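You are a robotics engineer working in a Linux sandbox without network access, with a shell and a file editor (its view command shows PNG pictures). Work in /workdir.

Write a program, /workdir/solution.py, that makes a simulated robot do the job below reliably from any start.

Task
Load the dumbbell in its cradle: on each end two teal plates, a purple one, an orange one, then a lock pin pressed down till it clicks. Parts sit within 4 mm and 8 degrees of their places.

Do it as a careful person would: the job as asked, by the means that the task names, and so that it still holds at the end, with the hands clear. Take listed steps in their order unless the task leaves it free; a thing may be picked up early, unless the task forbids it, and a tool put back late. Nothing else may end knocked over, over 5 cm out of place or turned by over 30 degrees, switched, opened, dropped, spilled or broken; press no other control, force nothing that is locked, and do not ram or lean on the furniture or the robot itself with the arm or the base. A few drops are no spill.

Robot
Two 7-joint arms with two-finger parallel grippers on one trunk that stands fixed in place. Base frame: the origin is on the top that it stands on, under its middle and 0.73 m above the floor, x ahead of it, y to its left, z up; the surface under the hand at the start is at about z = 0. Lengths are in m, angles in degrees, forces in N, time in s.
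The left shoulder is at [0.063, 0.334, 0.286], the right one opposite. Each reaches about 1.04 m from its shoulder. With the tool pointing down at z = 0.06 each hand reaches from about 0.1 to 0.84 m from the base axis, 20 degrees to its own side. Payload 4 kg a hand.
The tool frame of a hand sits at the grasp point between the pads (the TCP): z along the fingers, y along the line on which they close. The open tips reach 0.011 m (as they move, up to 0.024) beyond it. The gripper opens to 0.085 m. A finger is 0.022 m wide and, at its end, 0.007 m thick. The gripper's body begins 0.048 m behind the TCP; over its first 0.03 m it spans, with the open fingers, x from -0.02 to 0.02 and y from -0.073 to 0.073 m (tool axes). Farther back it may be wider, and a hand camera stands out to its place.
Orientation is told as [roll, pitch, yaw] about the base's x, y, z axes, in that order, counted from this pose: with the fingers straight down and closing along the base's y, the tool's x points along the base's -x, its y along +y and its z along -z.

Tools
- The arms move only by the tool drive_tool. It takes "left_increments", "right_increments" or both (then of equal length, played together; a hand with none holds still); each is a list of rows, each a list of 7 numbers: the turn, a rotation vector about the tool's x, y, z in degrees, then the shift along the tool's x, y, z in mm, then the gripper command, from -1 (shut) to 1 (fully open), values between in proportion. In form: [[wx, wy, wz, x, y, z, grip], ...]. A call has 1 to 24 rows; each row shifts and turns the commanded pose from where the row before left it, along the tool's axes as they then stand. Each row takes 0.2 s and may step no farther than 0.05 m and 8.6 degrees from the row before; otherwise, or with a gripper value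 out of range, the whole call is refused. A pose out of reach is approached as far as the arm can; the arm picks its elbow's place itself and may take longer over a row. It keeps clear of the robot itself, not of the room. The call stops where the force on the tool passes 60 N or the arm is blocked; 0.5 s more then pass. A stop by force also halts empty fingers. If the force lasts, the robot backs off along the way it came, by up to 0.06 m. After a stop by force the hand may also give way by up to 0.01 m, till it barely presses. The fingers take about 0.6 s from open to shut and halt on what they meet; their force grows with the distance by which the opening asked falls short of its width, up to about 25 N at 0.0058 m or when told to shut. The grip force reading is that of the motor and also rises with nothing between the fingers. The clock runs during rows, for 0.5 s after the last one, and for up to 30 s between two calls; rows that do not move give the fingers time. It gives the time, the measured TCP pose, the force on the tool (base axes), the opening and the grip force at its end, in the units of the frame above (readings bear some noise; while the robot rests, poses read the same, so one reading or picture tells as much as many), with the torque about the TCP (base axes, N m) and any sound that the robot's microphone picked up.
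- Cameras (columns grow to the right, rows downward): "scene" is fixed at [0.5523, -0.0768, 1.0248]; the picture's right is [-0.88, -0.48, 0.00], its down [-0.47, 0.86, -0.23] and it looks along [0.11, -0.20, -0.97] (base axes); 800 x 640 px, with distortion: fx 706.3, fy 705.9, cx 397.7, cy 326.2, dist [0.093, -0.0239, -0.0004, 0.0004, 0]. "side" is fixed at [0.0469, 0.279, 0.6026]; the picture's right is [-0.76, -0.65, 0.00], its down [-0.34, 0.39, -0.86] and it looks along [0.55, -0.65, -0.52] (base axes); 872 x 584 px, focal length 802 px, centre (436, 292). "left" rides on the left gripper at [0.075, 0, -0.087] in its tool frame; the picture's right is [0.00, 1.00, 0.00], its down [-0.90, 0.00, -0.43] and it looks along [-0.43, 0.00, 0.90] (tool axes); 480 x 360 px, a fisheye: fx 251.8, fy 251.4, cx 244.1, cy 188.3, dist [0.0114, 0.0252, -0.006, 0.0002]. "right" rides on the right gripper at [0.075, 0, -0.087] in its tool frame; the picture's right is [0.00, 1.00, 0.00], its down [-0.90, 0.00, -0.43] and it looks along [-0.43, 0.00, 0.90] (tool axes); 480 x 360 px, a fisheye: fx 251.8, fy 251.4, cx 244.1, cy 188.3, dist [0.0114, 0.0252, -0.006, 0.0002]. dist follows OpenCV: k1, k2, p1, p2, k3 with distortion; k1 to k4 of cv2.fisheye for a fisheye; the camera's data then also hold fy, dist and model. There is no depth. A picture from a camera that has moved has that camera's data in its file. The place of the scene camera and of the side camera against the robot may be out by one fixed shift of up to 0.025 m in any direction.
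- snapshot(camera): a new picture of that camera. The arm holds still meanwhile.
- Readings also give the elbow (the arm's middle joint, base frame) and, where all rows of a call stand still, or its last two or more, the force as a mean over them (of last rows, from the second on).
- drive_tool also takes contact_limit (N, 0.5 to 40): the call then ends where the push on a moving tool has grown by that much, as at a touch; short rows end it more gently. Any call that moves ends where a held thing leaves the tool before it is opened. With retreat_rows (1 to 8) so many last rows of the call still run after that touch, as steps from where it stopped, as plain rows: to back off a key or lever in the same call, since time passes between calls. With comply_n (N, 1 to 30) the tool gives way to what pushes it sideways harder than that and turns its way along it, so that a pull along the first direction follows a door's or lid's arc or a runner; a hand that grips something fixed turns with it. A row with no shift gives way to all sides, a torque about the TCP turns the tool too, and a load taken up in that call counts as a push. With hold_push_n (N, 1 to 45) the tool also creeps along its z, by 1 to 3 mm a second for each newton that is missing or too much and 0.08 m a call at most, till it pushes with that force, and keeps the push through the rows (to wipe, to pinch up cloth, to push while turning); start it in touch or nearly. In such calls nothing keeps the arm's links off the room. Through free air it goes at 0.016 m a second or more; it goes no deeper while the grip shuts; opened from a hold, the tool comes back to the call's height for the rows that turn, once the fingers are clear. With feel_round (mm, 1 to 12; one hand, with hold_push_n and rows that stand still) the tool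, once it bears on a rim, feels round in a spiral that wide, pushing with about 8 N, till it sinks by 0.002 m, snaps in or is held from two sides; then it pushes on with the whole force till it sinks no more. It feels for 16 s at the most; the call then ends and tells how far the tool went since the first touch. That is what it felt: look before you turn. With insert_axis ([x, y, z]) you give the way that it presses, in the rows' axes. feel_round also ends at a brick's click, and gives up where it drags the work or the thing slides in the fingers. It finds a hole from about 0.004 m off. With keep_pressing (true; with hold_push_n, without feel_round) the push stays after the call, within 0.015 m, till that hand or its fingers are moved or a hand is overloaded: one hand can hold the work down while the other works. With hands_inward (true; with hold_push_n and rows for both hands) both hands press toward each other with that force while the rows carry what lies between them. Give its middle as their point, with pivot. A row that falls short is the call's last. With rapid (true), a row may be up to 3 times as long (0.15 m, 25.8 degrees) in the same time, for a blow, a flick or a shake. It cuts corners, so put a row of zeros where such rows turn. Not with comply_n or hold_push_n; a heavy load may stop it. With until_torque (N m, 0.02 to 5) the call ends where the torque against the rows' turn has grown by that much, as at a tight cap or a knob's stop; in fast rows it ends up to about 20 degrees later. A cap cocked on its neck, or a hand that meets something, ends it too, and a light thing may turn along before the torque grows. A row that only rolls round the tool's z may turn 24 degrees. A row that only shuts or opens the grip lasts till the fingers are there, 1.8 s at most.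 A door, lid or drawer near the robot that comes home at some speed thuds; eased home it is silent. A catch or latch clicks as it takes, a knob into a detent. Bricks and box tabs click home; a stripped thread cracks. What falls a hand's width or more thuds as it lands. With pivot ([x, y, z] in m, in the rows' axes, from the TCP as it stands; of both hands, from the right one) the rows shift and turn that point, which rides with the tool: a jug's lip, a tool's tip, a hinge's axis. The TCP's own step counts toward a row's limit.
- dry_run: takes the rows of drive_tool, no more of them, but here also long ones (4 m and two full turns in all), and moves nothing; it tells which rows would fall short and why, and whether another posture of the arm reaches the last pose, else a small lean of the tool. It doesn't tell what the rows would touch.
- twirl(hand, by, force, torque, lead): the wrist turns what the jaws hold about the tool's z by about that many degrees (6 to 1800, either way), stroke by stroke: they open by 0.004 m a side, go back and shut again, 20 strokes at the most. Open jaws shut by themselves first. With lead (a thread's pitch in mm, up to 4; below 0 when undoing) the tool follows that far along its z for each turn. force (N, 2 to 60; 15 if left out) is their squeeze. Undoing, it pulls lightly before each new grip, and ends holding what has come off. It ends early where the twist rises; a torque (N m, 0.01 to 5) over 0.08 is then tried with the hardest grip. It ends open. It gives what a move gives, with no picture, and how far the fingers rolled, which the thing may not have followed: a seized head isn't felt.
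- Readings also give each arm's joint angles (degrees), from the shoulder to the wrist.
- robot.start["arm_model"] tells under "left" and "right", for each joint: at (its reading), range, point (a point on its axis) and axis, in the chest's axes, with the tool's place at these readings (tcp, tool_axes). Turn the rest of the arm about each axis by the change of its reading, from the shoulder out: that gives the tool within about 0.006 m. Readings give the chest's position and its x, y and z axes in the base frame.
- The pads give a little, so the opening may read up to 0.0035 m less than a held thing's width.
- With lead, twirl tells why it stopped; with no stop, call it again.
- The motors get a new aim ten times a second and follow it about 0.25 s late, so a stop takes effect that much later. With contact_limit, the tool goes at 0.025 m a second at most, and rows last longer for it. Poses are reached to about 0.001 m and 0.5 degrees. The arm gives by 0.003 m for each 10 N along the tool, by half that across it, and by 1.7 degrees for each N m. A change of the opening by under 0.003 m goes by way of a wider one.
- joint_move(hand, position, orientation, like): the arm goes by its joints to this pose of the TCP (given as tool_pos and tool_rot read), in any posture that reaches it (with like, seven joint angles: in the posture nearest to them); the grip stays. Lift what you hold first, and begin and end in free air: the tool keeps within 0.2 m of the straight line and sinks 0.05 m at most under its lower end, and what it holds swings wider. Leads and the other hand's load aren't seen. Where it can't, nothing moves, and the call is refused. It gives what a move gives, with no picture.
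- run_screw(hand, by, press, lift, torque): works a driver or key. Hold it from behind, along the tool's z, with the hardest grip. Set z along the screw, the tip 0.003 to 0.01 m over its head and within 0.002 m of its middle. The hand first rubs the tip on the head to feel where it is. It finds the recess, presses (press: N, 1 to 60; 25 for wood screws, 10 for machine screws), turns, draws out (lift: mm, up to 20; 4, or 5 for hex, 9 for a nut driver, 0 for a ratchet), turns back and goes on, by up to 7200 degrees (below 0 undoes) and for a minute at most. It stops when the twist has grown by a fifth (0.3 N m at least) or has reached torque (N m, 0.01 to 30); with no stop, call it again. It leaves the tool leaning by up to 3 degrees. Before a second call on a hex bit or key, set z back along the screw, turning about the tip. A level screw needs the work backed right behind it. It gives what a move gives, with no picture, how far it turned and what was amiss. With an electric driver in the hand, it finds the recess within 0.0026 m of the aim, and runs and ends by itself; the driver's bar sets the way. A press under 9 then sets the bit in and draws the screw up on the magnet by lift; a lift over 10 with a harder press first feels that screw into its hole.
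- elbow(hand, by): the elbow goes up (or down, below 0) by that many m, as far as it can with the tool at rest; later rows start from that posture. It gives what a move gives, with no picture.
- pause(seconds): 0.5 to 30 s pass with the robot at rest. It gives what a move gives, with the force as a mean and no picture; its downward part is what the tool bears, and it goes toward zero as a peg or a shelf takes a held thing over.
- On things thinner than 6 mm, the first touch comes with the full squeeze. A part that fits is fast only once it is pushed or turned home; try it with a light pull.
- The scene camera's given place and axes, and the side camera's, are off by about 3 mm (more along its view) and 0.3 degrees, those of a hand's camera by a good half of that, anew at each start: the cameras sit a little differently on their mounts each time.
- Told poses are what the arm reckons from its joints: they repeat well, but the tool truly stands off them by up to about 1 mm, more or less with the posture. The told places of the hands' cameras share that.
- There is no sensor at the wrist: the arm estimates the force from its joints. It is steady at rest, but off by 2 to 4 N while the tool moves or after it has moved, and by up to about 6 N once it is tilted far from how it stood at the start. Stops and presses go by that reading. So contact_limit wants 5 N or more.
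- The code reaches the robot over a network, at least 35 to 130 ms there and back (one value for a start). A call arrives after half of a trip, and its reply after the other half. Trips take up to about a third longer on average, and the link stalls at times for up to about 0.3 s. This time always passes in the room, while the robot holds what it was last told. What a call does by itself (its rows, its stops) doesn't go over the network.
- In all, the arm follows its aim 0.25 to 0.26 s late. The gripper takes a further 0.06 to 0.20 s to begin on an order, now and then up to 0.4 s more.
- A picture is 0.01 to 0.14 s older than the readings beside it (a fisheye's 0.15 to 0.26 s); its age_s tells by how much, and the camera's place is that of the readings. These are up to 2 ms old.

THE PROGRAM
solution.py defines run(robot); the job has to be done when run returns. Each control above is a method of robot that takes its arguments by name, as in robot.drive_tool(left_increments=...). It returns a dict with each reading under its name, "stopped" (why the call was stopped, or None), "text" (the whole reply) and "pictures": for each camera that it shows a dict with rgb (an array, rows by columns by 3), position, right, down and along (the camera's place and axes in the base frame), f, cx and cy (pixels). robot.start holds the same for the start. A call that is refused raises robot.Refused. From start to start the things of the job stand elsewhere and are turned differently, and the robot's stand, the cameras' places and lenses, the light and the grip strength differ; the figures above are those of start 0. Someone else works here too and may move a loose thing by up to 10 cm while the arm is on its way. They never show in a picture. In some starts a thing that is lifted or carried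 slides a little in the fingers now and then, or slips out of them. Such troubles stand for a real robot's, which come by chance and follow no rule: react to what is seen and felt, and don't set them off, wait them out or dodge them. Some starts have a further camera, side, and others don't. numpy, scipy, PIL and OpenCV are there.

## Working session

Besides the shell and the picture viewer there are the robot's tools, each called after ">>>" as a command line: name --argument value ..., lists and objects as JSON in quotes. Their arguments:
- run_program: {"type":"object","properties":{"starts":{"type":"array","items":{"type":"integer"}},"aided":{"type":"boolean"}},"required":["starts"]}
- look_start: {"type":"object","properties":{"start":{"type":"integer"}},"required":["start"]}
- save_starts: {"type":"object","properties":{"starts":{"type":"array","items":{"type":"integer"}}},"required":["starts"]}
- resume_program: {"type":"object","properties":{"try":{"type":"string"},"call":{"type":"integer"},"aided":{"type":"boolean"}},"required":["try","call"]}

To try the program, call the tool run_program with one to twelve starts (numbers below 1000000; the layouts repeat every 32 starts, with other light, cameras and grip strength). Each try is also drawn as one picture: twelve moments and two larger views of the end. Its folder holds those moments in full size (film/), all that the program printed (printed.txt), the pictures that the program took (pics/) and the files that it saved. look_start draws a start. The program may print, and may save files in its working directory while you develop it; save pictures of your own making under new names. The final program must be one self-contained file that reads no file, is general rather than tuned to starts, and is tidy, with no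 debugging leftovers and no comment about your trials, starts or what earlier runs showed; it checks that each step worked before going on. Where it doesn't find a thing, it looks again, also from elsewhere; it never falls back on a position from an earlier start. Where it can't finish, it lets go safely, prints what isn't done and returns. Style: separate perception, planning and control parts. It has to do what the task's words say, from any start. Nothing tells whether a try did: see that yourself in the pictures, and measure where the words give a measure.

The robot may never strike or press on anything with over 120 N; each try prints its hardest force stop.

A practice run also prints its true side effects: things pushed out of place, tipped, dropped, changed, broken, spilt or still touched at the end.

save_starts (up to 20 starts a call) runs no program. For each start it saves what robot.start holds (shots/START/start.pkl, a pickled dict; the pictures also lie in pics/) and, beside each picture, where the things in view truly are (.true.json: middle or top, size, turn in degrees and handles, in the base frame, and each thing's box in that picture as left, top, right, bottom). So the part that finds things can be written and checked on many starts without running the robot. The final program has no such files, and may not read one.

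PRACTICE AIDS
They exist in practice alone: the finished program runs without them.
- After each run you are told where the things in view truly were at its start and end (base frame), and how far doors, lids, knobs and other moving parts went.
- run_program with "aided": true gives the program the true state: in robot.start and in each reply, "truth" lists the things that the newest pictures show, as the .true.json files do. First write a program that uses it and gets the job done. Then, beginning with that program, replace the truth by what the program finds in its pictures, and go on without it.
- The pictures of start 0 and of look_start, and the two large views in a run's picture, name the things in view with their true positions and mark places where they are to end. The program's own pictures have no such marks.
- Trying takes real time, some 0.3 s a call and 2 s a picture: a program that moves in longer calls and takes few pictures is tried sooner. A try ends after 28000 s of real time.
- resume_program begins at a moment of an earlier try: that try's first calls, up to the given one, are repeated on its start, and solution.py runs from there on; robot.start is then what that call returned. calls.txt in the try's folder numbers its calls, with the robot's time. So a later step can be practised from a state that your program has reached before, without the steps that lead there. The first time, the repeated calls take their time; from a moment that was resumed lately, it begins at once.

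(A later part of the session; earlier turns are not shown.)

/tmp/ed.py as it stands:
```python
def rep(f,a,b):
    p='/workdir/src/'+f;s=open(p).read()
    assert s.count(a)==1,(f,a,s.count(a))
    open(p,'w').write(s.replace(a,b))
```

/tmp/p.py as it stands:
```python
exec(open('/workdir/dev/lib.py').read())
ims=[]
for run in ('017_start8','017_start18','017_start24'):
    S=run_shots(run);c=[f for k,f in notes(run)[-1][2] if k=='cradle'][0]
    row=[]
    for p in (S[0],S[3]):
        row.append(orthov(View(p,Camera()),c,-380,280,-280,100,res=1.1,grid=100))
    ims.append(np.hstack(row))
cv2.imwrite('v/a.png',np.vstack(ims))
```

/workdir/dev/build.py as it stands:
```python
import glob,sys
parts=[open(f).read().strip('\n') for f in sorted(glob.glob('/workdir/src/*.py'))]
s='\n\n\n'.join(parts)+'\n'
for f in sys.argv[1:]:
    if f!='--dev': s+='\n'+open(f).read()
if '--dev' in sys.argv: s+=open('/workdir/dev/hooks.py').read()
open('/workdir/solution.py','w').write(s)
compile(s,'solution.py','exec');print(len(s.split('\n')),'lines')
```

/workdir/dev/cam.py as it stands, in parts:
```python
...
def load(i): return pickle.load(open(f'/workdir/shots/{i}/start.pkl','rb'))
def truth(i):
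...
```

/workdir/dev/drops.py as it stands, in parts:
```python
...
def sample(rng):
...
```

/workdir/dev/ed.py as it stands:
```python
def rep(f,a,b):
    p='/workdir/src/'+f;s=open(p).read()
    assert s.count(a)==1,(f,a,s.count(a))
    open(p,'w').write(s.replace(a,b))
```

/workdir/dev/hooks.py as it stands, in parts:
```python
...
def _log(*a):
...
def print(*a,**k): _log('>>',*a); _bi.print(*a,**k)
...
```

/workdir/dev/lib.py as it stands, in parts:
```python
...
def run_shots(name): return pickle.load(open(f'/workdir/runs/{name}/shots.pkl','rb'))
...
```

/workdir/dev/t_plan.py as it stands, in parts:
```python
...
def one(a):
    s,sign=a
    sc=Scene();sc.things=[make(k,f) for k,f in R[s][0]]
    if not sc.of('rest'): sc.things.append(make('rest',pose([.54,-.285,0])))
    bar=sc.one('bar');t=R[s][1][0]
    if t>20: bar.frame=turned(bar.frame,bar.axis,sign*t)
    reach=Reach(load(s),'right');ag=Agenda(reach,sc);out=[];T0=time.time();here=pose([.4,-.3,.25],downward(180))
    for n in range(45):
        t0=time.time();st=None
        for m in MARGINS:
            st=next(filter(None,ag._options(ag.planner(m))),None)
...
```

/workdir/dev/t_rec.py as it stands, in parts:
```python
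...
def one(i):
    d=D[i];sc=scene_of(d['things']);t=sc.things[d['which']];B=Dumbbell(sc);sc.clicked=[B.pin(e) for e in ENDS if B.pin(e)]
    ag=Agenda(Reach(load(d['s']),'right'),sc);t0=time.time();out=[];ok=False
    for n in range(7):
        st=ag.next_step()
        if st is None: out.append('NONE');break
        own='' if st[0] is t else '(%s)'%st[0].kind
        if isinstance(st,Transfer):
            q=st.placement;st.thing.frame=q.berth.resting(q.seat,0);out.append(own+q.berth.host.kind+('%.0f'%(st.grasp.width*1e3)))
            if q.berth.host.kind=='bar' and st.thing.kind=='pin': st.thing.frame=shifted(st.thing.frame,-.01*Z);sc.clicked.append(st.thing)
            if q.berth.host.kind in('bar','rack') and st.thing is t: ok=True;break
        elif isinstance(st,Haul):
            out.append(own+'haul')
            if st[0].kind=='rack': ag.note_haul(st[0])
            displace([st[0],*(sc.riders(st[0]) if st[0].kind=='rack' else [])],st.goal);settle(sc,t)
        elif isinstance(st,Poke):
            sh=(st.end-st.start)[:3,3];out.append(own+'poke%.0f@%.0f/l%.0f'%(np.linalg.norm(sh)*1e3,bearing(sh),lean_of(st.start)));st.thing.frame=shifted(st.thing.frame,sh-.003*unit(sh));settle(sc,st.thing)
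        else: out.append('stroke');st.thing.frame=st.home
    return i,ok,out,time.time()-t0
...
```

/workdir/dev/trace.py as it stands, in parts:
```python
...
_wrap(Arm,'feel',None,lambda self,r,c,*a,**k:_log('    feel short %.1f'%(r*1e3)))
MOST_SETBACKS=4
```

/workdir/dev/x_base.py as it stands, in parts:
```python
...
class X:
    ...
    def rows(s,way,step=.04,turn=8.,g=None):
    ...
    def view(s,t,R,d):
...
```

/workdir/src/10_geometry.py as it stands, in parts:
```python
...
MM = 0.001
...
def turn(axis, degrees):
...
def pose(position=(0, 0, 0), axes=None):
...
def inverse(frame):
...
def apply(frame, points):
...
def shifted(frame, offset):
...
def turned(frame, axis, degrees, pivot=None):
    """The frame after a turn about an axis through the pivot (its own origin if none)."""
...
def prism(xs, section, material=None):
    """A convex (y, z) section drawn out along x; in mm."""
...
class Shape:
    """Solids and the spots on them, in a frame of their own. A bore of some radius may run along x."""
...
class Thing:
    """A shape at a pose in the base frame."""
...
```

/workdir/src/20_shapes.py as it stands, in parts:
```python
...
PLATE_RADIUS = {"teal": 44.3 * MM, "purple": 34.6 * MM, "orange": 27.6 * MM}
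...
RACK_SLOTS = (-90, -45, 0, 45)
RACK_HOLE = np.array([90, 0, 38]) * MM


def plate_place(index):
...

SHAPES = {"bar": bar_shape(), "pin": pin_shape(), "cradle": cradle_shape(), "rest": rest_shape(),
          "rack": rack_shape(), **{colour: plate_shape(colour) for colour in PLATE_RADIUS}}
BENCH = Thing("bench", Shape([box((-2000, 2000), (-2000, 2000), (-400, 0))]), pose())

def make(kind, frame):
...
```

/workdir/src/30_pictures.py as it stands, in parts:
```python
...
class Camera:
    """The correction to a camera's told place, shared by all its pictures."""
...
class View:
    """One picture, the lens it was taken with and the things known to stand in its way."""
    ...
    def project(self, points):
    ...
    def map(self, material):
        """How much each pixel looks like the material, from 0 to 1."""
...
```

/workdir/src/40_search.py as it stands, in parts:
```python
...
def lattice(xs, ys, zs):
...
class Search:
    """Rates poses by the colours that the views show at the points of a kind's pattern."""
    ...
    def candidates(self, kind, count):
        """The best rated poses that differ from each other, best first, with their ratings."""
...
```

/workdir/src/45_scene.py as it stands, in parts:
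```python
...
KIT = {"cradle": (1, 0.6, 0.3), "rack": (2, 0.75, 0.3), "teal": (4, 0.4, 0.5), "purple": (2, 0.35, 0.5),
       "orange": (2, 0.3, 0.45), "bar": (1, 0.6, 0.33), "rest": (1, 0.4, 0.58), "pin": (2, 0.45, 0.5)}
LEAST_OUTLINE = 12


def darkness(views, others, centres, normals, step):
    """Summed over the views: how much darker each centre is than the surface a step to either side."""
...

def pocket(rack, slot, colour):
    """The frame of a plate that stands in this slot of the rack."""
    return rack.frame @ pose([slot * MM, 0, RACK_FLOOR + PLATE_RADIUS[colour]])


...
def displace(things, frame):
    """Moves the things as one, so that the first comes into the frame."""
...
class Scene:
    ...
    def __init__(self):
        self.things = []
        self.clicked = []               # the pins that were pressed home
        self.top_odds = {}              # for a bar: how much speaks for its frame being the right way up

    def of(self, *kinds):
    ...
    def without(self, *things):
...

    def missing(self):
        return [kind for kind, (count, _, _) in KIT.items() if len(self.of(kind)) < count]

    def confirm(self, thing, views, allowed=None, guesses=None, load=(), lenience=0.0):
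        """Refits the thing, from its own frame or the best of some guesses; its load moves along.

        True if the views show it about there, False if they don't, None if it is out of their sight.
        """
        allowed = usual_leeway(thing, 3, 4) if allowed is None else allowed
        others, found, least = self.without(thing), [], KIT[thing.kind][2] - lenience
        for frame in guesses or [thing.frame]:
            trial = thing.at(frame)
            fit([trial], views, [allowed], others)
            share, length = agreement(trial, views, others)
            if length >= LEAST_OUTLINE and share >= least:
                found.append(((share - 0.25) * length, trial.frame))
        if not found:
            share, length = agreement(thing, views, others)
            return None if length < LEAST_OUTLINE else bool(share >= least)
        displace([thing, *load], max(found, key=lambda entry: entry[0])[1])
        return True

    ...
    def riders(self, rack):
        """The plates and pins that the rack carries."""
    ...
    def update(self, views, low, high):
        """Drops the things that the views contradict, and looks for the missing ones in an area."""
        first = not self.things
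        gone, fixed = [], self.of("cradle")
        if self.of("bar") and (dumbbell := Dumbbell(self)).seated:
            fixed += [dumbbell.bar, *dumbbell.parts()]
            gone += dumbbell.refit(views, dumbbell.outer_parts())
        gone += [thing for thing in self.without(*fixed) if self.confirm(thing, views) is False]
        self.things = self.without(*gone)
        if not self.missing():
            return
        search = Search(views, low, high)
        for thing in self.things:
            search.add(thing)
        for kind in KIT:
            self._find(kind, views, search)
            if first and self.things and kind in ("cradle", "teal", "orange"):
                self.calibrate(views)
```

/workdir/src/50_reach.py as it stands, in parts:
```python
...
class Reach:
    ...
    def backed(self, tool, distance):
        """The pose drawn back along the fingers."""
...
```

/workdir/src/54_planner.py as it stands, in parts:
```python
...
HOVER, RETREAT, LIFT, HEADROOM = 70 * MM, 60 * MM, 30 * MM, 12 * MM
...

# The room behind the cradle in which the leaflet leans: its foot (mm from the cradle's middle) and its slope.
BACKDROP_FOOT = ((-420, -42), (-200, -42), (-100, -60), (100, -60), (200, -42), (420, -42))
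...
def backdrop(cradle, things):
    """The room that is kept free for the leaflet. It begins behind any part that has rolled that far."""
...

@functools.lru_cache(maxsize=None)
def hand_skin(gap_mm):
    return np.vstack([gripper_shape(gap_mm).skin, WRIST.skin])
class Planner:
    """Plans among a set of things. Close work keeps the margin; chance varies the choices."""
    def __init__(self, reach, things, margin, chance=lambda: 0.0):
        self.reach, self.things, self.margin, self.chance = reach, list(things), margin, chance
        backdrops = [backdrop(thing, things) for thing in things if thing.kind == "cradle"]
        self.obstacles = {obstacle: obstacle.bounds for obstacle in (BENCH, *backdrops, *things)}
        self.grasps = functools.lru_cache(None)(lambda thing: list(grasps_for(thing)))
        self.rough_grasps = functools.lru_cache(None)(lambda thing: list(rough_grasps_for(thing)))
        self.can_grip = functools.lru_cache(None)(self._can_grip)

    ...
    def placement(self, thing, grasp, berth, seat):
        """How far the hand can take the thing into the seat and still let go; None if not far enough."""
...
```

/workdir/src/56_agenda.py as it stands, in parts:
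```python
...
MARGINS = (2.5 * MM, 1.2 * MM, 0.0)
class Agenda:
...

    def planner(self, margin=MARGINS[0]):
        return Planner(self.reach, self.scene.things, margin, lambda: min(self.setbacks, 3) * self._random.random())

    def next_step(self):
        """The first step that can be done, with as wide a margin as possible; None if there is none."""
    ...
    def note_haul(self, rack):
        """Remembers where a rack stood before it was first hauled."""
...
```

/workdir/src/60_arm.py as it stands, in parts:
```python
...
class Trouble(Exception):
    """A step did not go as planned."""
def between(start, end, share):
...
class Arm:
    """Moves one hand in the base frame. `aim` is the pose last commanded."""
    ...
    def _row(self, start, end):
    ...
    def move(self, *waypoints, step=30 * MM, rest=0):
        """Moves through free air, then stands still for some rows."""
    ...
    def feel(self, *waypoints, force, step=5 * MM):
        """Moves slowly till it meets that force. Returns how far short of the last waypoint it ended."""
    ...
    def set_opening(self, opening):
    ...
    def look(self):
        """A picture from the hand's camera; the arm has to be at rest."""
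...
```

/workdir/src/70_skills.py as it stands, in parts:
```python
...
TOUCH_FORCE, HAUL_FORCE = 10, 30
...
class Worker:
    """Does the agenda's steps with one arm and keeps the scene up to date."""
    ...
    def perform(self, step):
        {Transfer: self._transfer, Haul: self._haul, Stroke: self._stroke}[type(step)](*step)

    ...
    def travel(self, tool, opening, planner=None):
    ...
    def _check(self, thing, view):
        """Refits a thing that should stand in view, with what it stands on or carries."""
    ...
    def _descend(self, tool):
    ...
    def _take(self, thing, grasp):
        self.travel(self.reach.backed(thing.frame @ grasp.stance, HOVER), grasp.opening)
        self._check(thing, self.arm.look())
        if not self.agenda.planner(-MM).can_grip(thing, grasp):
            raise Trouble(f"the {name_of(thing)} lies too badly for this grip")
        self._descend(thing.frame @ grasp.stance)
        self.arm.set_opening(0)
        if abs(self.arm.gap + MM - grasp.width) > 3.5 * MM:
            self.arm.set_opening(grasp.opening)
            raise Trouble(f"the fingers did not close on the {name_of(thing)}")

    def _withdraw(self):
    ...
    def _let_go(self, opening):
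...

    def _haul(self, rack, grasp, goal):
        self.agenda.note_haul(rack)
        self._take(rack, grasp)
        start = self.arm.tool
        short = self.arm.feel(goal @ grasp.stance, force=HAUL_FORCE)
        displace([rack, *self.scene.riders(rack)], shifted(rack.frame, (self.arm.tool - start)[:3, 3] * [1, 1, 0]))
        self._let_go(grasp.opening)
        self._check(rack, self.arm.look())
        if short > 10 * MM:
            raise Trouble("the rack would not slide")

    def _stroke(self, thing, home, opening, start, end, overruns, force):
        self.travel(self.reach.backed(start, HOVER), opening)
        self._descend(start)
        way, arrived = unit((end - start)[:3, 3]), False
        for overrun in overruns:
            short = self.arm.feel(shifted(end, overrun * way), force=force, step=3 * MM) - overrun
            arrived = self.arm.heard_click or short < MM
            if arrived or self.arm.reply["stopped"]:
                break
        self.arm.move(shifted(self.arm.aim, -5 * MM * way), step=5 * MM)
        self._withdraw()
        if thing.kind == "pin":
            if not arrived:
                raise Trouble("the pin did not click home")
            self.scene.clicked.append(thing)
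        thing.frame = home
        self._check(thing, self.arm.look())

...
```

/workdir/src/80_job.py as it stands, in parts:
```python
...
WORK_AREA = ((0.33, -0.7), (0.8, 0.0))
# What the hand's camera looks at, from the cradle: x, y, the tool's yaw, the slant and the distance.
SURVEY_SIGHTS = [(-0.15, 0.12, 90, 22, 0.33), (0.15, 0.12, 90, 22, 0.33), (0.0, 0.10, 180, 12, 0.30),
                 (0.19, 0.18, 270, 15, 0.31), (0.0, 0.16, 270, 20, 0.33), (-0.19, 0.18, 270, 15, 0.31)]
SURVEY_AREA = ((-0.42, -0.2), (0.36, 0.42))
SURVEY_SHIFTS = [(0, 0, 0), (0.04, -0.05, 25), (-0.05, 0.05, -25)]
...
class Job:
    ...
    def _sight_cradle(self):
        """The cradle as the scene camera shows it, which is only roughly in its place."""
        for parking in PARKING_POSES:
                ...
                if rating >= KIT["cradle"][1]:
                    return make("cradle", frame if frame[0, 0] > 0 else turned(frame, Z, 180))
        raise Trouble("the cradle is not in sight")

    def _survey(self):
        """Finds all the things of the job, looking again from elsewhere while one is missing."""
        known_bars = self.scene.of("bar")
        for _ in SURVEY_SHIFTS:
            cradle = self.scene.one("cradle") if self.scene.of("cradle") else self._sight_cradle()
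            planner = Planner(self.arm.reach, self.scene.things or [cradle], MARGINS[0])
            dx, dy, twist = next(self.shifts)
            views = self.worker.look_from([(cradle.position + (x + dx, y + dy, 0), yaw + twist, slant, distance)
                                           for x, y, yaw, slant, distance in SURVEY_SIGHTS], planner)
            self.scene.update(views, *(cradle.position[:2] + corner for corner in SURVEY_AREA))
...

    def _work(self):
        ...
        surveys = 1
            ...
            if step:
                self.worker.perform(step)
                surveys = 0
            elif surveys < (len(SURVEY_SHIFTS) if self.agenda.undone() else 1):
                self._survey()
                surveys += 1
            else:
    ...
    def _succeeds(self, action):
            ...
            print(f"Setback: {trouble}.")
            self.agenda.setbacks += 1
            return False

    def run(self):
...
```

View /workdir/v/a.png

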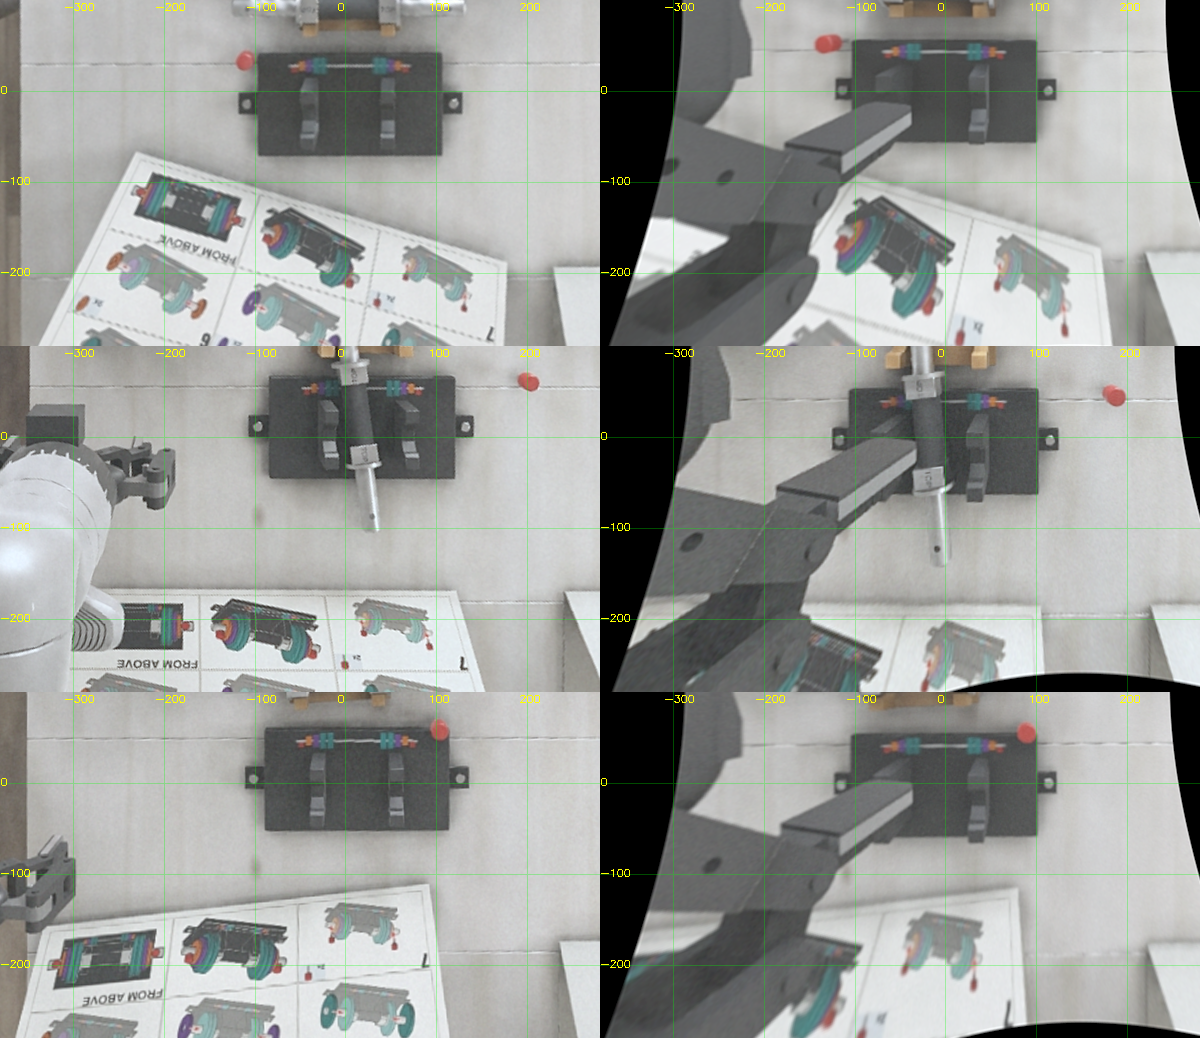

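```bash
cd /workdir && python3 - <<'E'
exec(open('/workdir/dev/ed.py').read())
s=open('/workdir/src/54_planner.py').read()
a=s.index('# The room behind the cradle');b=s.index('@functools.lru_cache(maxsize=None)\ndef hand_skin')
s=s[:a].rstrip('\n')+'\n\n\n'+s[b:]
open('/workdir/src/54_planner.py','w').write(s)
rep('54_planner.py','''        backdrops = [backdrop(thing, things) for thing in things if thing.kind == "cradle"]
        self.obstacles = {obstacle: obstacle.bounds for obstacle in (BENCH, *backdrops, *things)}
''','''        self.obstacles = {obstacle: obstacle.bounds for obstacle in (BENCH, *things)}
''')
rep('20_shapes.py','''SHAPES = {"bar"''','''def backdrop_shape(xs):
    """The room behind a line on the bench in which the leaflet may lean back."""
    return Shape([prism(xs, [(0, 0), (-270 * BACKDROP_SLOPE, 270), (-360, 270), (-360, 0)])])


SHAPES = {"bar"''')
rep('20_shapes.py','''RACK_HOLE = np.array([90, 0, 38]) * MM
''','''RACK_HOLE = np.array([90, 0, 38]) * MM
BACKDROP_SLOPE = 0.65
''')
rep('20_shapes.py','''BENCH = Thing(''','''BACKDROP = backdrop_shape((-420, 420))
BENCH = Thing(''')
s=open('/workdir/src/20_shapes.py').read()
s=s.replace('''def backdrop_shape(xs):
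    """The room behind a line on the bench in which the leaflet may lean back."""
    return Shape([prism(xs, [(0, 0), (-270 * BACKDROP_SLOPE, 270), (-360, 270), (-360, 0)])])


''','').replace('BACKDROP = backdrop_shape((-420, 420))\n','''# The room behind a line on the bench, in which the leaflet leans back.
BACKDROP = Shape([prism((-350, 350), [(0, 0), (-270 * BACKDROP_SLOPE, 270), (-360, 270), (-360, 0)])])
''')
open('/workdir/src/20_shapes.py','w').write(s)
rep('45_scene.py','''def pocket(rack''','''def leaflet_foot(view, cradle):
    """The line, in the cradle's frame, along which the bright leaflet stands on the bench; None if none shows."""
    feet = np.array([pose(y * MM * Y, turn(Z, yaw)) for y in np.arange(-240, -62, 1.5) for yaw in np.arange(-24, 24.1, 0.5)])
    placed = cradle.frame @ feet
    points = lattice(range(-200, 101, 6), (-3, 3), [0]) @ placed[:, :3, :3].transpose(0, 2, 1) + placed[:, None, :3, 3]
    light = View.sample(view.map("light"), view.project(points))
    steps = np.clip(light[:, 0::2] - light[:, 1::2], -0.05, 0.1).mean(1)
    return feet[steps.argmax()], steps.max()


def pocket(rack''')
E
export OMP_NUM_THREADS=1 OPENBLAS_NUM_THREADS=1; cat > dev/t_leaf.py <<'E'
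exec(open('/workdir/dev/lib.py').read())
R=pickle.load(open('/workdir/v/truth_scenes.pkl','rb'))
def one(a):
    s,name=a
    p=load(s)['pictures']['scene'] if name is None else run_shots(name)[0]
    if name and p['cam']!='scene': return ''
    v=View(p,Camera());f,r=Search([v],*WORK_AREA).candidates('cradle',3)[0]
    if r<KIT['cradle'][1]: return '%s:nocradle'%s
    f=f if f[0,0]>0 else turned(f,Z,180)
    F,sc=leaflet_foot(v,make('cradle',f))
    c=[f for k,f in R[s%32][0] if k=='cradle'][0];L=[x for x in truth(s%32) if 'leaflet' in x['name']][0]
    P=apply(inverse(c)@pose(L['centre'],turn(Z,L['yaw'])),[[sx*L['size'][0]/2,sy*L['size'][1]/2,0] for sx in(-1,1) for sy in(-1,1)]);P=P[np.argsort(-P[:,1])[:2]];P=P[np.argsort(P[:,0])]
    e=apply(inverse(F),P)[:,1]*1e3
    return '%s%s:%.0f(%.0f,%.0f)'%(s,'r'*bool(name),sc*1e3,*e)
if __name__=='__main__':
    J=[(s,None) for s in range(32)]+[(int(r.split('start')[1]),r) for r in sorted(os.listdir('/workdir/runs')) if r[:3] in('013','014','016','017')]
    from multiprocessing import Pool
    with Pool(2) as P: print(' '.join(P.map(one,J,1)))
E
time python3 dev/t_leaf.py
```

```text
0:100(8,8) 1:86(10,7) 2:100(7,11) 3:94(18,3) 4:95(7,6) 5:82(6,8) 6:100(8,12) 7:100(6,9) 8:100(9,10) 9:100(9,9) 10:100(5,13) 11:100(11,9) 12:95(7,-0) 13:100(6,10) 14:100(4,12) 15:100(4,12) 16:100(10,7) 17:100(5,18) 18:100(10,9) 19:100(10,11) 20:100(13,6) 21:97(7,7) 22:100(8,15) 23:100(11,7) 24:91(12,8) 25:100(7,8) 26:100(5,9) 27:79(1,13) 28:84(5,-3) 29:100(8,12) 30:100(9,6) 31:100(8,8) 1r:94(2,13) 12r:100(-1,6) 2r:100(4,12) 3r:94(18,3) 4r:96(14,2) 5r:100(10,9) 6r:100(8,12) 7r:100(6,9) 9r:100(8,12) 10r:100(3,14) 13r:100(6,10) 14r:100(4,12) 15r:100(4,12) 16r:100(10,7) 17r:100(5,18) 19r:100(10,11) 22r:100(8,15) 23r:100(13,6) 3r:94(18,3) 5r:100(10,9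) 8r:100(9,10) 20r:100(8,12) 17r:100(5,18) 18r:100(5,9) 21r:97(6,6) 24r:91(15,4) 25r:100(7,8) 26r:100(5,9) 27r:100(5,13) 28r:98(8,-3) 29r:100(8,12) 3r:94(18,3) 31r:100(8,8) 8r:100(9,10)
real	0m17.156s
user	0m31.130s
sys	0m2.237s
```

```bash
cd /workdir && python3 - <<'E'
exec(open('/workdir/dev/ed.py').read())
s=open('/workdir/src/45_scene.py').read()
a=s.index('def leaflet_foot');b=s.index('def pocket(rack')
s=s[:a]+'''def leaflet_foot(view, cradle):
    """A line, in the cradle's frame, a little before the edge on which the bright leaflet stands."""
    lines = np.array([pose(y * MM * Y, turn(Z, yaw)) for y in range(-240, -62) for yaw in np.arange(-24, 24, 0.5)])
    placed = cradle.frame @ lines
    points = lattice(range(-200, 101, 6), (-3, 3), [0]) @ placed[:, :3, :3].transpose(0, 2, 1) + placed[:, None, :3, 3]
    light = View.sample(view.map("light"), view.project(points))
    steps = np.clip(light[:, 0::2] - light[:, 1::2], -0.05, 0.1).mean(1)
    best = (steps + 0.1 * lines[:, 1, 3]).argmax()
    return lines[best] @ pose(12 * MM * Y) if steps[best] > 0.06 else NEAREST_FOOT


'''+s[b:]
open('/workdir/src/45_scene.py','w').write(s)
rep('45_scene.py','''LEAST_OUTLINE = 12
''','''LEAST_OUTLINE = 12
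# How near to the cradle's middle the leaflet may stand, and from where on the hand keeps out in any case.
NEAREST_FOOT, FARTHEST_FOOT = pose(-42 * MM * Y), pose(-125 * MM * Y)
''')
rep('45_scene.py','''        self.top_odds = {} ''','''        self.leaflet_foot = NEAREST_FOOT
        self.top_odds = {} ''')
rep('45_scene.py','''    def confirm(self, thing''','''    def backdrops(self, cradle):
        """The rooms behind the cradle that the hand keeps out of. They begin behind any part that has rolled there."""
        points = np.vstack([cradle.position, *(part.skin for part in self.of("pin", *PLATE_RADIUS))])
        for frame in (cradle.frame @ self.leaflet_foot, cradle.frame @ FARTHEST_FOOT):
            lead = (apply(inverse(frame), points) @ (Y + BACKDROP_SLOPE * Z)).min()
            yield Thing("backdrop", BACKDROP, frame @ pose(min(lead, 0) * Y))

    def confirm(self, thing''')
rep('56_agenda.py','''    def planner(self, margin=MARGINS[0]):
        return Planner(self.reach, self.scene.things, margin, lambda: min(self.setbacks, 3) * self._random.random())
''','''    def planner(self, margin=MARGINS[0]):
        things = [*self.scene.things, *self.scene.backdrops(self.scene.one("cradle"))]
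        return Planner(self.reach, things, margin, lambda: min(self.setbacks, 3) * self._random.random())
''')
rep('80_job.py','''                    return make("cradle", frame if frame[0, 0] > 0 else turned(frame, Z, 180))
''','''                    cradle = make("cradle", frame if frame[0, 0] > 0 else turned(frame, Z, 180))
                    self.scene.leaflet_foot = leaflet_foot(view, cradle)
                    return cradle
''')
rep('80_job.py','''        for _ in SURVEY_SHIFTS:
            cradle = self.scene.one("cradle") if self.scene.of("cradle") else self._sight_cradle()
            planner = Planner(self.arm.reach, self.scene.things or [cradle], MARGINS[0])
''','''        for sights in (WIDE_SIGHTS, CLOSE_SIGHTS, WIDE_SIGHTS, WIDE_SIGHTS):
            cradle = self.scene.one("cradle") if self.scene.of("cradle") else self._sight_cradle()
            planner = Planner(self.arm.reach, [cradle, *self.scene.things, *self.scene.backdrops(cradle)], MARGINS[0])
''')
rep('80_job.py','for x, y, yaw, slant, distance in SURVEY_SIGHTS]','for x, y, yaw, slant, distance in sights]')
rep('80_job.py','''SURVEY_SIGHTS = [(-0.15, 0.12, 90, 22, 0.33), (0.15, 0.12, 90, 22, 0.33), (0.0, 0.10, 180, 12, 0.30),
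                 (0.19, 0.18, 270, 15, 0.31), (0.0, 0.16, 270, 20, 0.33), (-0.19, 0.18, 270, 15, 0.31)]
''','''WIDE_SIGHTS = [(-0.15, 0.12, 90, 22, 0.33), (0.15, 0.12, 90, 22, 0.33), (0.0, 0.10, 180, 12, 0.30),
               (0.19, 0.18, 270, 15, 0.31), (0.0, 0.16, 270, 20, 0.33), (-0.19, 0.18, 270, 15, 0.31)]
CLOSE_SIGHTS = [(-0.09, -0.04, 90, 15, 0.27), (0.09, -0.04, 90, 15, 0.27), (0.1, 0.0, 190, 35, 0.27),
                (0.08, 0.0, 260, 45, 0.27), (-0.08, 0.0, 280, 45, 0.27), (-0.1, 0.0, 310, 45, 0.27)]
''')
rep('80_job.py','''                self.worker.perform(step)
                surveys = 0
''','''                self.worker.perform(step)
                surveys = self.agenda.setbacks_in_a_row = 0
                if step.thing not in self.scene.things:
                    self._survey()
''')
rep('80_job.py','''            self.agenda.setbacks += 1
''','''            self.agenda.setbacks += 1
            self.agenda.setbacks_in_a_row += 1
''')
# worker
rep('70_skills.py','''        {Transfer: self._transfer, Haul: self._haul, Stroke: self._stroke}[type(step)](*step)''','''        {Transfer: self._transfer, Haul: self._haul, Poke: self._poke, Stroke: self._stroke}[type(step)](*step)''')
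s=open('/workdir/src/70_skills.py').read()
a=s.index('    def _haul(');b=s.index('    def _stroke(')
s=s[:a]+'''    def _haul(self, thing, grasp, goal):
        self._take(thing, grasp)
        start = self.arm.tool
        short = self.arm.feel(goal @ grasp.stance, force=HAUL_FORCE if thing.kind == "rack" else TOUCH_FORCE)
        if thing.kind != "rack":
            self._let_go(grasp.opening)
            return self.scene.forget(thing)
        self.agenda.note_haul(thing)
        displace([thing, *self.scene.riders(thing)], shifted(thing.frame, (self.arm.tool - start)[:3, 3] * [1, 1, 0]))
        self._let_go(grasp.opening)
        self._check(thing, self.arm.look())
        if short > 10 * MM:
            raise Trouble("the rack would not slide")

    def _poke(self, thing, start, end):
        self.travel(self.reach.backed(start, HOVER), 0)
        self._descend(start)
        self.arm.feel(end, force=TOUCH_FORCE, step=3 * MM)
        self.arm.move(between(self.arm.aim, start, 0.1), step=5 * MM)
        self._withdraw()
        self.scene.forget(thing)

'''+s[b:]
open('/workdir/src/70_skills.py','w').write(s)
rep('45_scene.py','''    def missing(self):''','''    def forget(self, *things):
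        self.things = self.without(*things)

    def missing(self):''')
rep('45_scene.py','''        self.things = self.without(*gone)
''','''        self.forget(*gone)
''')
rep('70_skills.py','> 3.5 * MM:\n            self.arm.set_opening(grasp.opening)','> 4 * MM:\n            self.arm.set_opening(grasp.opening)')
E
cat >> dev/lib.py <<'E'
def true_foot(s,sc):
    c=sc.one('cradle').frame;L=[x for x in truth(s%32) if 'leaflet' in x['name']][0]
    F=inverse(c)@pose(L['centre'],turn(Z,L['yaw']));F=F if F[0,0]>0 else turned(F,Z,180)
    F=F@pose([0,L['size'][1]/2+.005,-F[2,3]]);sc.leaflet_foot=F@pose([-F[0,3]/F[0,0],0,0])
E
sed -i "s/sc=scene_of(d\['things'\]);t=sc.things\[d\['which'\]\];/sc=scene_of(d['things']);true_foot(d['s'],sc);t=sc.things[d['which']];/" dev/t_rec.py dev/t_grip.py /tmp/p.py
sed -i "s/F,sc=leaflet_foot(v,make('cradle',f))/F,sc=leaflet_foot(v,make('cradle',f)),0/" dev/t_leaf.py
export OMP_NUM_THREADS=1 OPENBLAS_NUM_THREADS=1; python3 dev/t_leaf.py | sed 's/:0//g';  time python3 dev/t_grip.py
```

```text
0(-9,-9) 1(-155,-144) 2(-7,-7) 3(-3,-10) 4(-8,-12) 5(-100,-90) 6(-7,-7) 7(-6,-10) 8(-8,-8) 9(-7,-7) 10(-10,-6) 11(-5,-8) 12(-6,-13) 13(-10,-6) 14(-7,-6) 15(-10,-6) 16(-4,-11) 17(-11,-1) 18(-1,-8) 19(-5,-8) 20(-2,-12) 21(-9,-5) 22(-10,-2) 23(-3,-10) 24(-4,-4) 25(-9,-9) 26(-9,-9) 27(-9,-5) 28(-0,-15) 29(-9,-4) 30(-8,-12) 31(-8,-11) 1r(-9,-5) 12r(-12,-12) 2r(-7,-7) 3r(-3,-10) 4r(1,-10) 5r(-7,-8) 6r(-7,-7) 7r(-6,-10) 9r(-8,-5) 10r(-12,-4) 13r(-10,-6) 14r(-8,-7) 15r(-10,-6) 16r(-4,-11) 17r(-12,1) 19r(-5,-8) 22r(-9,-1) 23r(-2,-13) 3r(-3,-10) 5r(-7,-8) 8r(-7,-7) 20r(-7,-6) 17r(-11,-1) 18r(-7,-8) 21r(-6,-6) 24r(-1,-9) 25r(-9,-9) 26r(-9,-9) 27r(-9,-5) 28r(-4,-15) 29r(-9,-4) 3r(-3,-10) 31r(-8,-11) 8r(-7,-7)
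71 pin lying [109, -6, 13] -89 | 100 orange up [96, 33, 40] 36 | 115 pin lying [-97, -2, 21] -159 | 153 pin lying [-98, 18, 21] 93 | 158 pin lying [130, 3, 9] 66 | 216 pin lying [-77, -39, 21] -167 | 235 pin lying [-112, -28, 9] 176 | 243 teal up [282, 204, 64] 16 | 280 pin lying [64, -41, 21] -123 | 295 teal flat [-141, 69, 6] 0 | 
('orange', 'flat') {2.5: 12}
('orange', 'up') {2.5: 30, -1: 1}
('pin', 'lyin') {1.2: 10, 2.5: 87, 0.0: 7, -1: 7}
('purple', 'flat') {2.5: 14}
('purple', 'lean') {2.5: 2, 1.2: 1}
('purple', 'up') {2.5: 35}
('teal', 'flat') {1.2: 17, -1: 1}
('teal', 'lean') {2.5: 7, 1.2: 8}
('teal', 'up') {2.5: 60, -1: 1}
time 38.25808596611023
real	0m19.828s
user	0m38.256s
sys	0m0.487s
```

```bash
cd /workdir && python3 - <<'E'
exec(open('/workdir/dev/ed.py').read())
rep('56_agenda.py','''        things = [*self.scene.things, *self.scene.backdrops(self.scene.one("cradle"))]
''','''        things = itertools.chain(self.scene.things, *map(self.scene.backdrops, self.scene.of("cradle")))
''')
rep('54_planner.py','for obstacle in (BENCH, *things)}','for obstacle in (BENCH, *self.things)}')
E
cat > dev/x_drop.py <<'E'
# ---- emulated slip-outs (dev only) ----
_DROP={'left':None,'rng':np.random.default_rng(),'budget':{'bar':1,'plate':3,'pinbar':3,'pin':1},'p':{'bar':.5,'plate':.35,'pinbar':.7,'pin':.3}}
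_t0=Worker._transfer
def _transfer_x(self,thing,grasp,placement):
    k='plate' if thing.kind in PLATE_RADIUS else 'pinbar' if thing.kind=='pin' and placement.berth.host.kind=='bar' else thing.kind
    rng=_DROP['rng'];_DROP.update(worker=self,kind=k)
    _DROP['left']=int(rng.integers(2,24 if k=='bar' else 36)) if _DROP['budget'][k] and rng.random()<_DROP['p'][k] else None
    try: return _t0(self,thing,grasp,placement)
    finally: _DROP['left']=None
Worker._transfer=_transfer_x
_d0=Arm._drive
def _drive_x(self,poses,**o):
    k=_DROP['left']
    if k is None or not _DROP['worker'].taken or self.opening>0: return _d0(self,poses,**o)
    if len(poses)<=k:
        _DROP['left']-=len(poses);return _d0(self,poses,**o)
    _DROP['left']=None;_DROP['budget'][_DROP['kind']]-=1
    pre=max(0,k-10)
    if pre: _d0(self,poses[:pre],**o)
    batch=[self.aim,*(poses+poses[-1:]*3)[pre:k+3]];rows=[self._row(a,b) for a,b in zip(batch,batch[1:])]
    for r in rows[k-pre:]: r[6]=2*min(self.gap+.014,.085)/.085-1
    self.reply=self.robot.drive_tool(right_increments=rows,**o);self.aim=self.tool
    _log('>> DROP',_DROP['kind'],np.round(batch[k-pre][:3,3]*1e3).tolist())
    _d0(self,[self.aim]*4)
    return 'emulated slip'
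Arm._drive=_drive_x
E
sed -i 's/MOST_SETBACKS=4/MOST_SETBACKS=16/' dev/trace.py
export OMP_NUM_THREADS=1 OPENBLAS_NUM_THREADS=1; time timeout 550 python3 dev/t_plan.py 2>&1 | cut -c1-150 | tail -40
```

```text
2 1 t2 ok bar>cradle t0 . t0 . t2 . t1 . p1 . p0 . o3 . o1 . pin>bar pin>bar . .
4 1 t2 ok bar>cradle(y265 l15 s559|y180 l15 s533 sh0 c2.5) t0 . t0 . t2 . t2 . p2 . p0 . o3 . o2 . pin>bar pin>bar . .
5 1 t2 ok pin>rack bar>cradle t1 . t0 . t3 . t1 . p2 . p0 . o4 . o1 . pin>bar pin>bar . .
6 1 t2 ok bar>cradle t1 . t0 . t3 . t1 . p1 . p0 . o4 . o0 . pin>bar pin>rack(y87 l40 s673|y270 l50 s454 sh12 c0.0) pin>bar . .
9 1 t4 ok bar>cradle t0 . t0 . t3 . t1 . p2 . p0 . o3 . o0 . pin>bar(y255 l7 s681|y180 l7 s377 sh0 c0.0) pin>bench(y70 l0 s354|y180 l15 s397 sh0 c6.0)
14 1 t3 ok bar>cradle(y210 l15 s326|y360 l58 s519 sh0 c0.5) bar>cradle(y180 l30 s542|y180 l60 s521 sh5 c0.0) bar>cradle t1 . t0 . t2 . t2 . p2 . p0 . 
14 -1 t3 ok bar>cradle(y210 l25 s443|y180 l48 s498 sh0 c2.5) bar>cradle(y180 l30 s542|y180 l60 s521 sh5 c0.0) bar>cradle t1 . t0 . t2 . t2 . p2 . p0 .
19 1 t2 ok pin>rack pin>rack(y258 l30 s579|y279 l60 s667 sh10 c4.8) bar>cradle t0 . t0 . t1 . t2 . p0 . p0 . o2 . o1 . pin>bar pin>bar . .
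20 1 t3 ok pin>rack(y137 l33 s331|y274 l60 s478 sh10 c4.8) bar>cradle t1 . t0 . t3 . t1 . p2 . p0 . o4 . o0 . pin>bar pin>bar . .
22 1 t2 ok bar>cradle t0 . t0 . t2 . t2 . p1 . p0 . o3 . o1 . pin>bar(y240 l7 s357|y180 l7 s436 sh0 c0.0) pin>bar(y255 l7 s684|y180 l7 s571 sh0 c0.0) 
23 1 t4 ok bar>cradle t0 . t0 . t2 . t2 . p2 . p0 . o4 . o2 . pin>bar pin>bench(y72 l0 s367|y180 l15 s379 sh0 c6.0) pin>rack(y90 l30 s352|y98 l60 s647
26 1 t2 ok bar>cradle t1 . t1 . t2 . t0 . p1 . p0 . o2 . o0 . pin>bar pin>bar . .
27 1 t3 ok pin>rack bar>cradle t1 . t0 . t3 . t0 . p1 . p0 . o4 . o0 . pin>bar pin>bar . .
29 1 t3 ok pin>rack bar>cradle t1 . t0 . t2 . t2 . p2 . p0 . o3 . o1 . pin>bar(y225 l7 s352|y180 l7 s435 sh0 c0.0) pin>bar . .
multiprocessing.pool.RemoteTraceback: 
"""
Traceback (most recent call last):
  File "/workdir/dev/t_plan.py", line 33, in one
    d=st.goal[:3,3]-st.rack.position;txt='HAUL%s'%(d[:2]*1e3).round();a=st.rack.frame@st.grasp.stance
                    ^^^^^^^
AttributeError: 'Haul' object has no attribute 'rack'
"""

The above exception was the direct cause of the following exception:

Traceback (most recent call last):
  File "/workdir/dev/t_plan.py", line 53, in <module>
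    with Pool(2) as P: P.map(one,J,1)
                       ~~~~~^^^^^^^^^
AttributeError: 'Haul' object has no attribute 'rack'
real	1m32.660s
user	2m41.396s
sys	0m1.300s
```

```bash
cd /workdir && sed -i 's/st\.rack\b/st.thing/g' dev/t_plan.py && sed -i 's/sc.things=\[make(k,f) for k,f in R\[s\]\[0\]\]/&;true_foot(s,sc)/' dev/t_plan.py && grep -c true_foot dev/t_plan.py; export OMP_NUM_THREADS=1 OPENBLAS_NUM_THREADS=1; time timeout 550 python3 dev/t_plan.py 2>&1 | sed -E 's/\([^)]*\)//g; s/ [tpo][0-9]+ \.//g' | cut -c1-120 | tail -45; python3 dev/build.py --dev dev/x_drop.py
```

```text
1
1 1 t3 ok bar>cradle pin>bar pin>bar . .
2 1 t2 ok bar>cradle pin>bar pin>bar . .
0 1 t7 ok pin>bench pin>bench bar>cradle HAUL[-20.   1.] pin>rack pin>bar pin>rack pin>bar . . HAUL[20. -1.]
3 1 t13 ok bar>cradle bar>cradle bar>cradle HAUL[-30.  -4.] [10s] pin>bar pin>bar . . HAUL[30.  4.]
3 -1 t12 ok bar>cradle bar>cradle HAUL[-30.  -4.] [9s] pin>bar pin>bar . . HAUL[30.  4.]
4 1 t3 ok bar>cradle pin>bar pin>bar . .
5 1 t2 ok pin>rack bar>cradle pin>bar pin>bar . .
6 1 t3 ok bar>cradle pin>bar pin>rack pin>bar . .
7 1 t4 ok bar>cradle HAUL[-30.   0.] pin>bar pin>bar . . HAUL[30. -0.]
9 1 t4 ok bar>cradle pin>bar pin>bench pin>rack pin>bar . .
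8 1 t7 ok pin>rack bar>cradle HAUL[-46.  20.] [4s] pin>bar pin>bar . . HAUL[ 46. -20.]
11 1 t6 ok pin>rack bar>cradle HAUL[-40.   3.] [3s] pin>bar pin>bar . . HAUL[40. -3.]
10 1 t7 ok pin>bench bar>cradle HAUL[-40.   0.] [3s] pin>bar pin>bench pin>rack pin>bar . . HAUL[40. -0.]
12 1 t6 ok bar>cradle HAUL[-50.   1.] [4s] pin>bar pin>rack pin>bar . . HAUL[50. -1.]
13 1 t5 ok bar>cradle HAUL[-40.   1.] [3s] pin>bar pin>bar . . HAUL[40. -1.]
14 1 t3 ok bar>cradle bar>cradle pin>bar pin>bar . .
14 -1 t3 ok bar>cradle bar>cradle pin>bar pin>bar . .
15 1 t6 ok bar>cradle bar>cradle HAUL[-30.  -3.] pin>bar pin>bench pin>rack pin>bar . . HAUL[30.  3.]
15 -1 t6 ok bar>cradle bar>cradle HAUL[-30.  -3.] pin>bar pin>bench pin>rack pin>bar . . HAUL[30.  3.]
16 1 t5 ok bar>cradle HAUL[-30.   0.] pin>bar pin>bench pin>rack pin>bar . . HAUL[30. -0.]
16 -1 t6 ok bar>cradle HAUL[-30.   0.] pin>bar pin>bench pin>rack pin>bar . . HAUL[30. -0.]
18 1 t5 ok bar>bench bar>cradle HAUL[-20.   1.] pin>bar pin>bar . . HAUL[20. -1.]
17 1 t6 ok pin>rack pin>bench bar>cradle HAUL[-38. -12.] [3s] pin>bar pin>rack pin>bar . . HAUL[38. 12.]
19 1 t3 ok pin>rack pin>rack bar>cradle pin>bar pin>bar . .
20 1 t3 ok pin>rack bar>cradle pin>bar pin>bar . .
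22 1 t2 ok bar>cradle pin>bar pin>bar . .
21 1 t4 ok pin>rack bar>cradle HAUL[-20.   1.] pin>bar pin>bar . . HAUL[20. -1.]
23 1 t5 ok bar>cradle pin>bar pin>bench pin>rack pin>bar . .
24 1 t5 ok pin>rack bar>cradle HAUL[-40.  -3.] [3s] pin>bar pin>bar . . HAUL[40.  3.]
26 1 t2 ok bar>cradle pin>bar pin>bar . .
27 1 t3 ok pin>rack bar>cradle pin>bar pin>bar . .
28 1 t9 ok bar>cradle HAUL[-70.   2.] [6s] pin>bar pin>bar . . HAUL[70. -2.]
29 1 t3 ok pin>rack bar>cradle pin>bar pin>bar . .
30 1 t5 ok pin>bench bar>cradle HAUL[-30.   3.] pin>bar pin>rack pin>bar . . HAUL[30. -3.]
31 1 t8 ok bar>cradle HAUL[-40.  -1.] [3s] pin>bar pin>rack . HAUL[40.  1.] pin>bar M1.2 .
25 1 t48 ok pin>bench bar>cradle pin>rack [40s] HAUL[-50.   0.] [4s] pin>bar pin>rack pin>bar . . HAUL[50. -0.]
2513 lines
real	2m0.552s
user	3m36.263s
sys	0m1.948s
```

```bash
cd /workdir; export OMP_NUM_THREADS=1 OPENBLAS_NUM_THREADS=1; (nice -n 19 python3 dev/t_rec.py > v/rec1.txt 2>&1 &)
```

```text
(no output)
```

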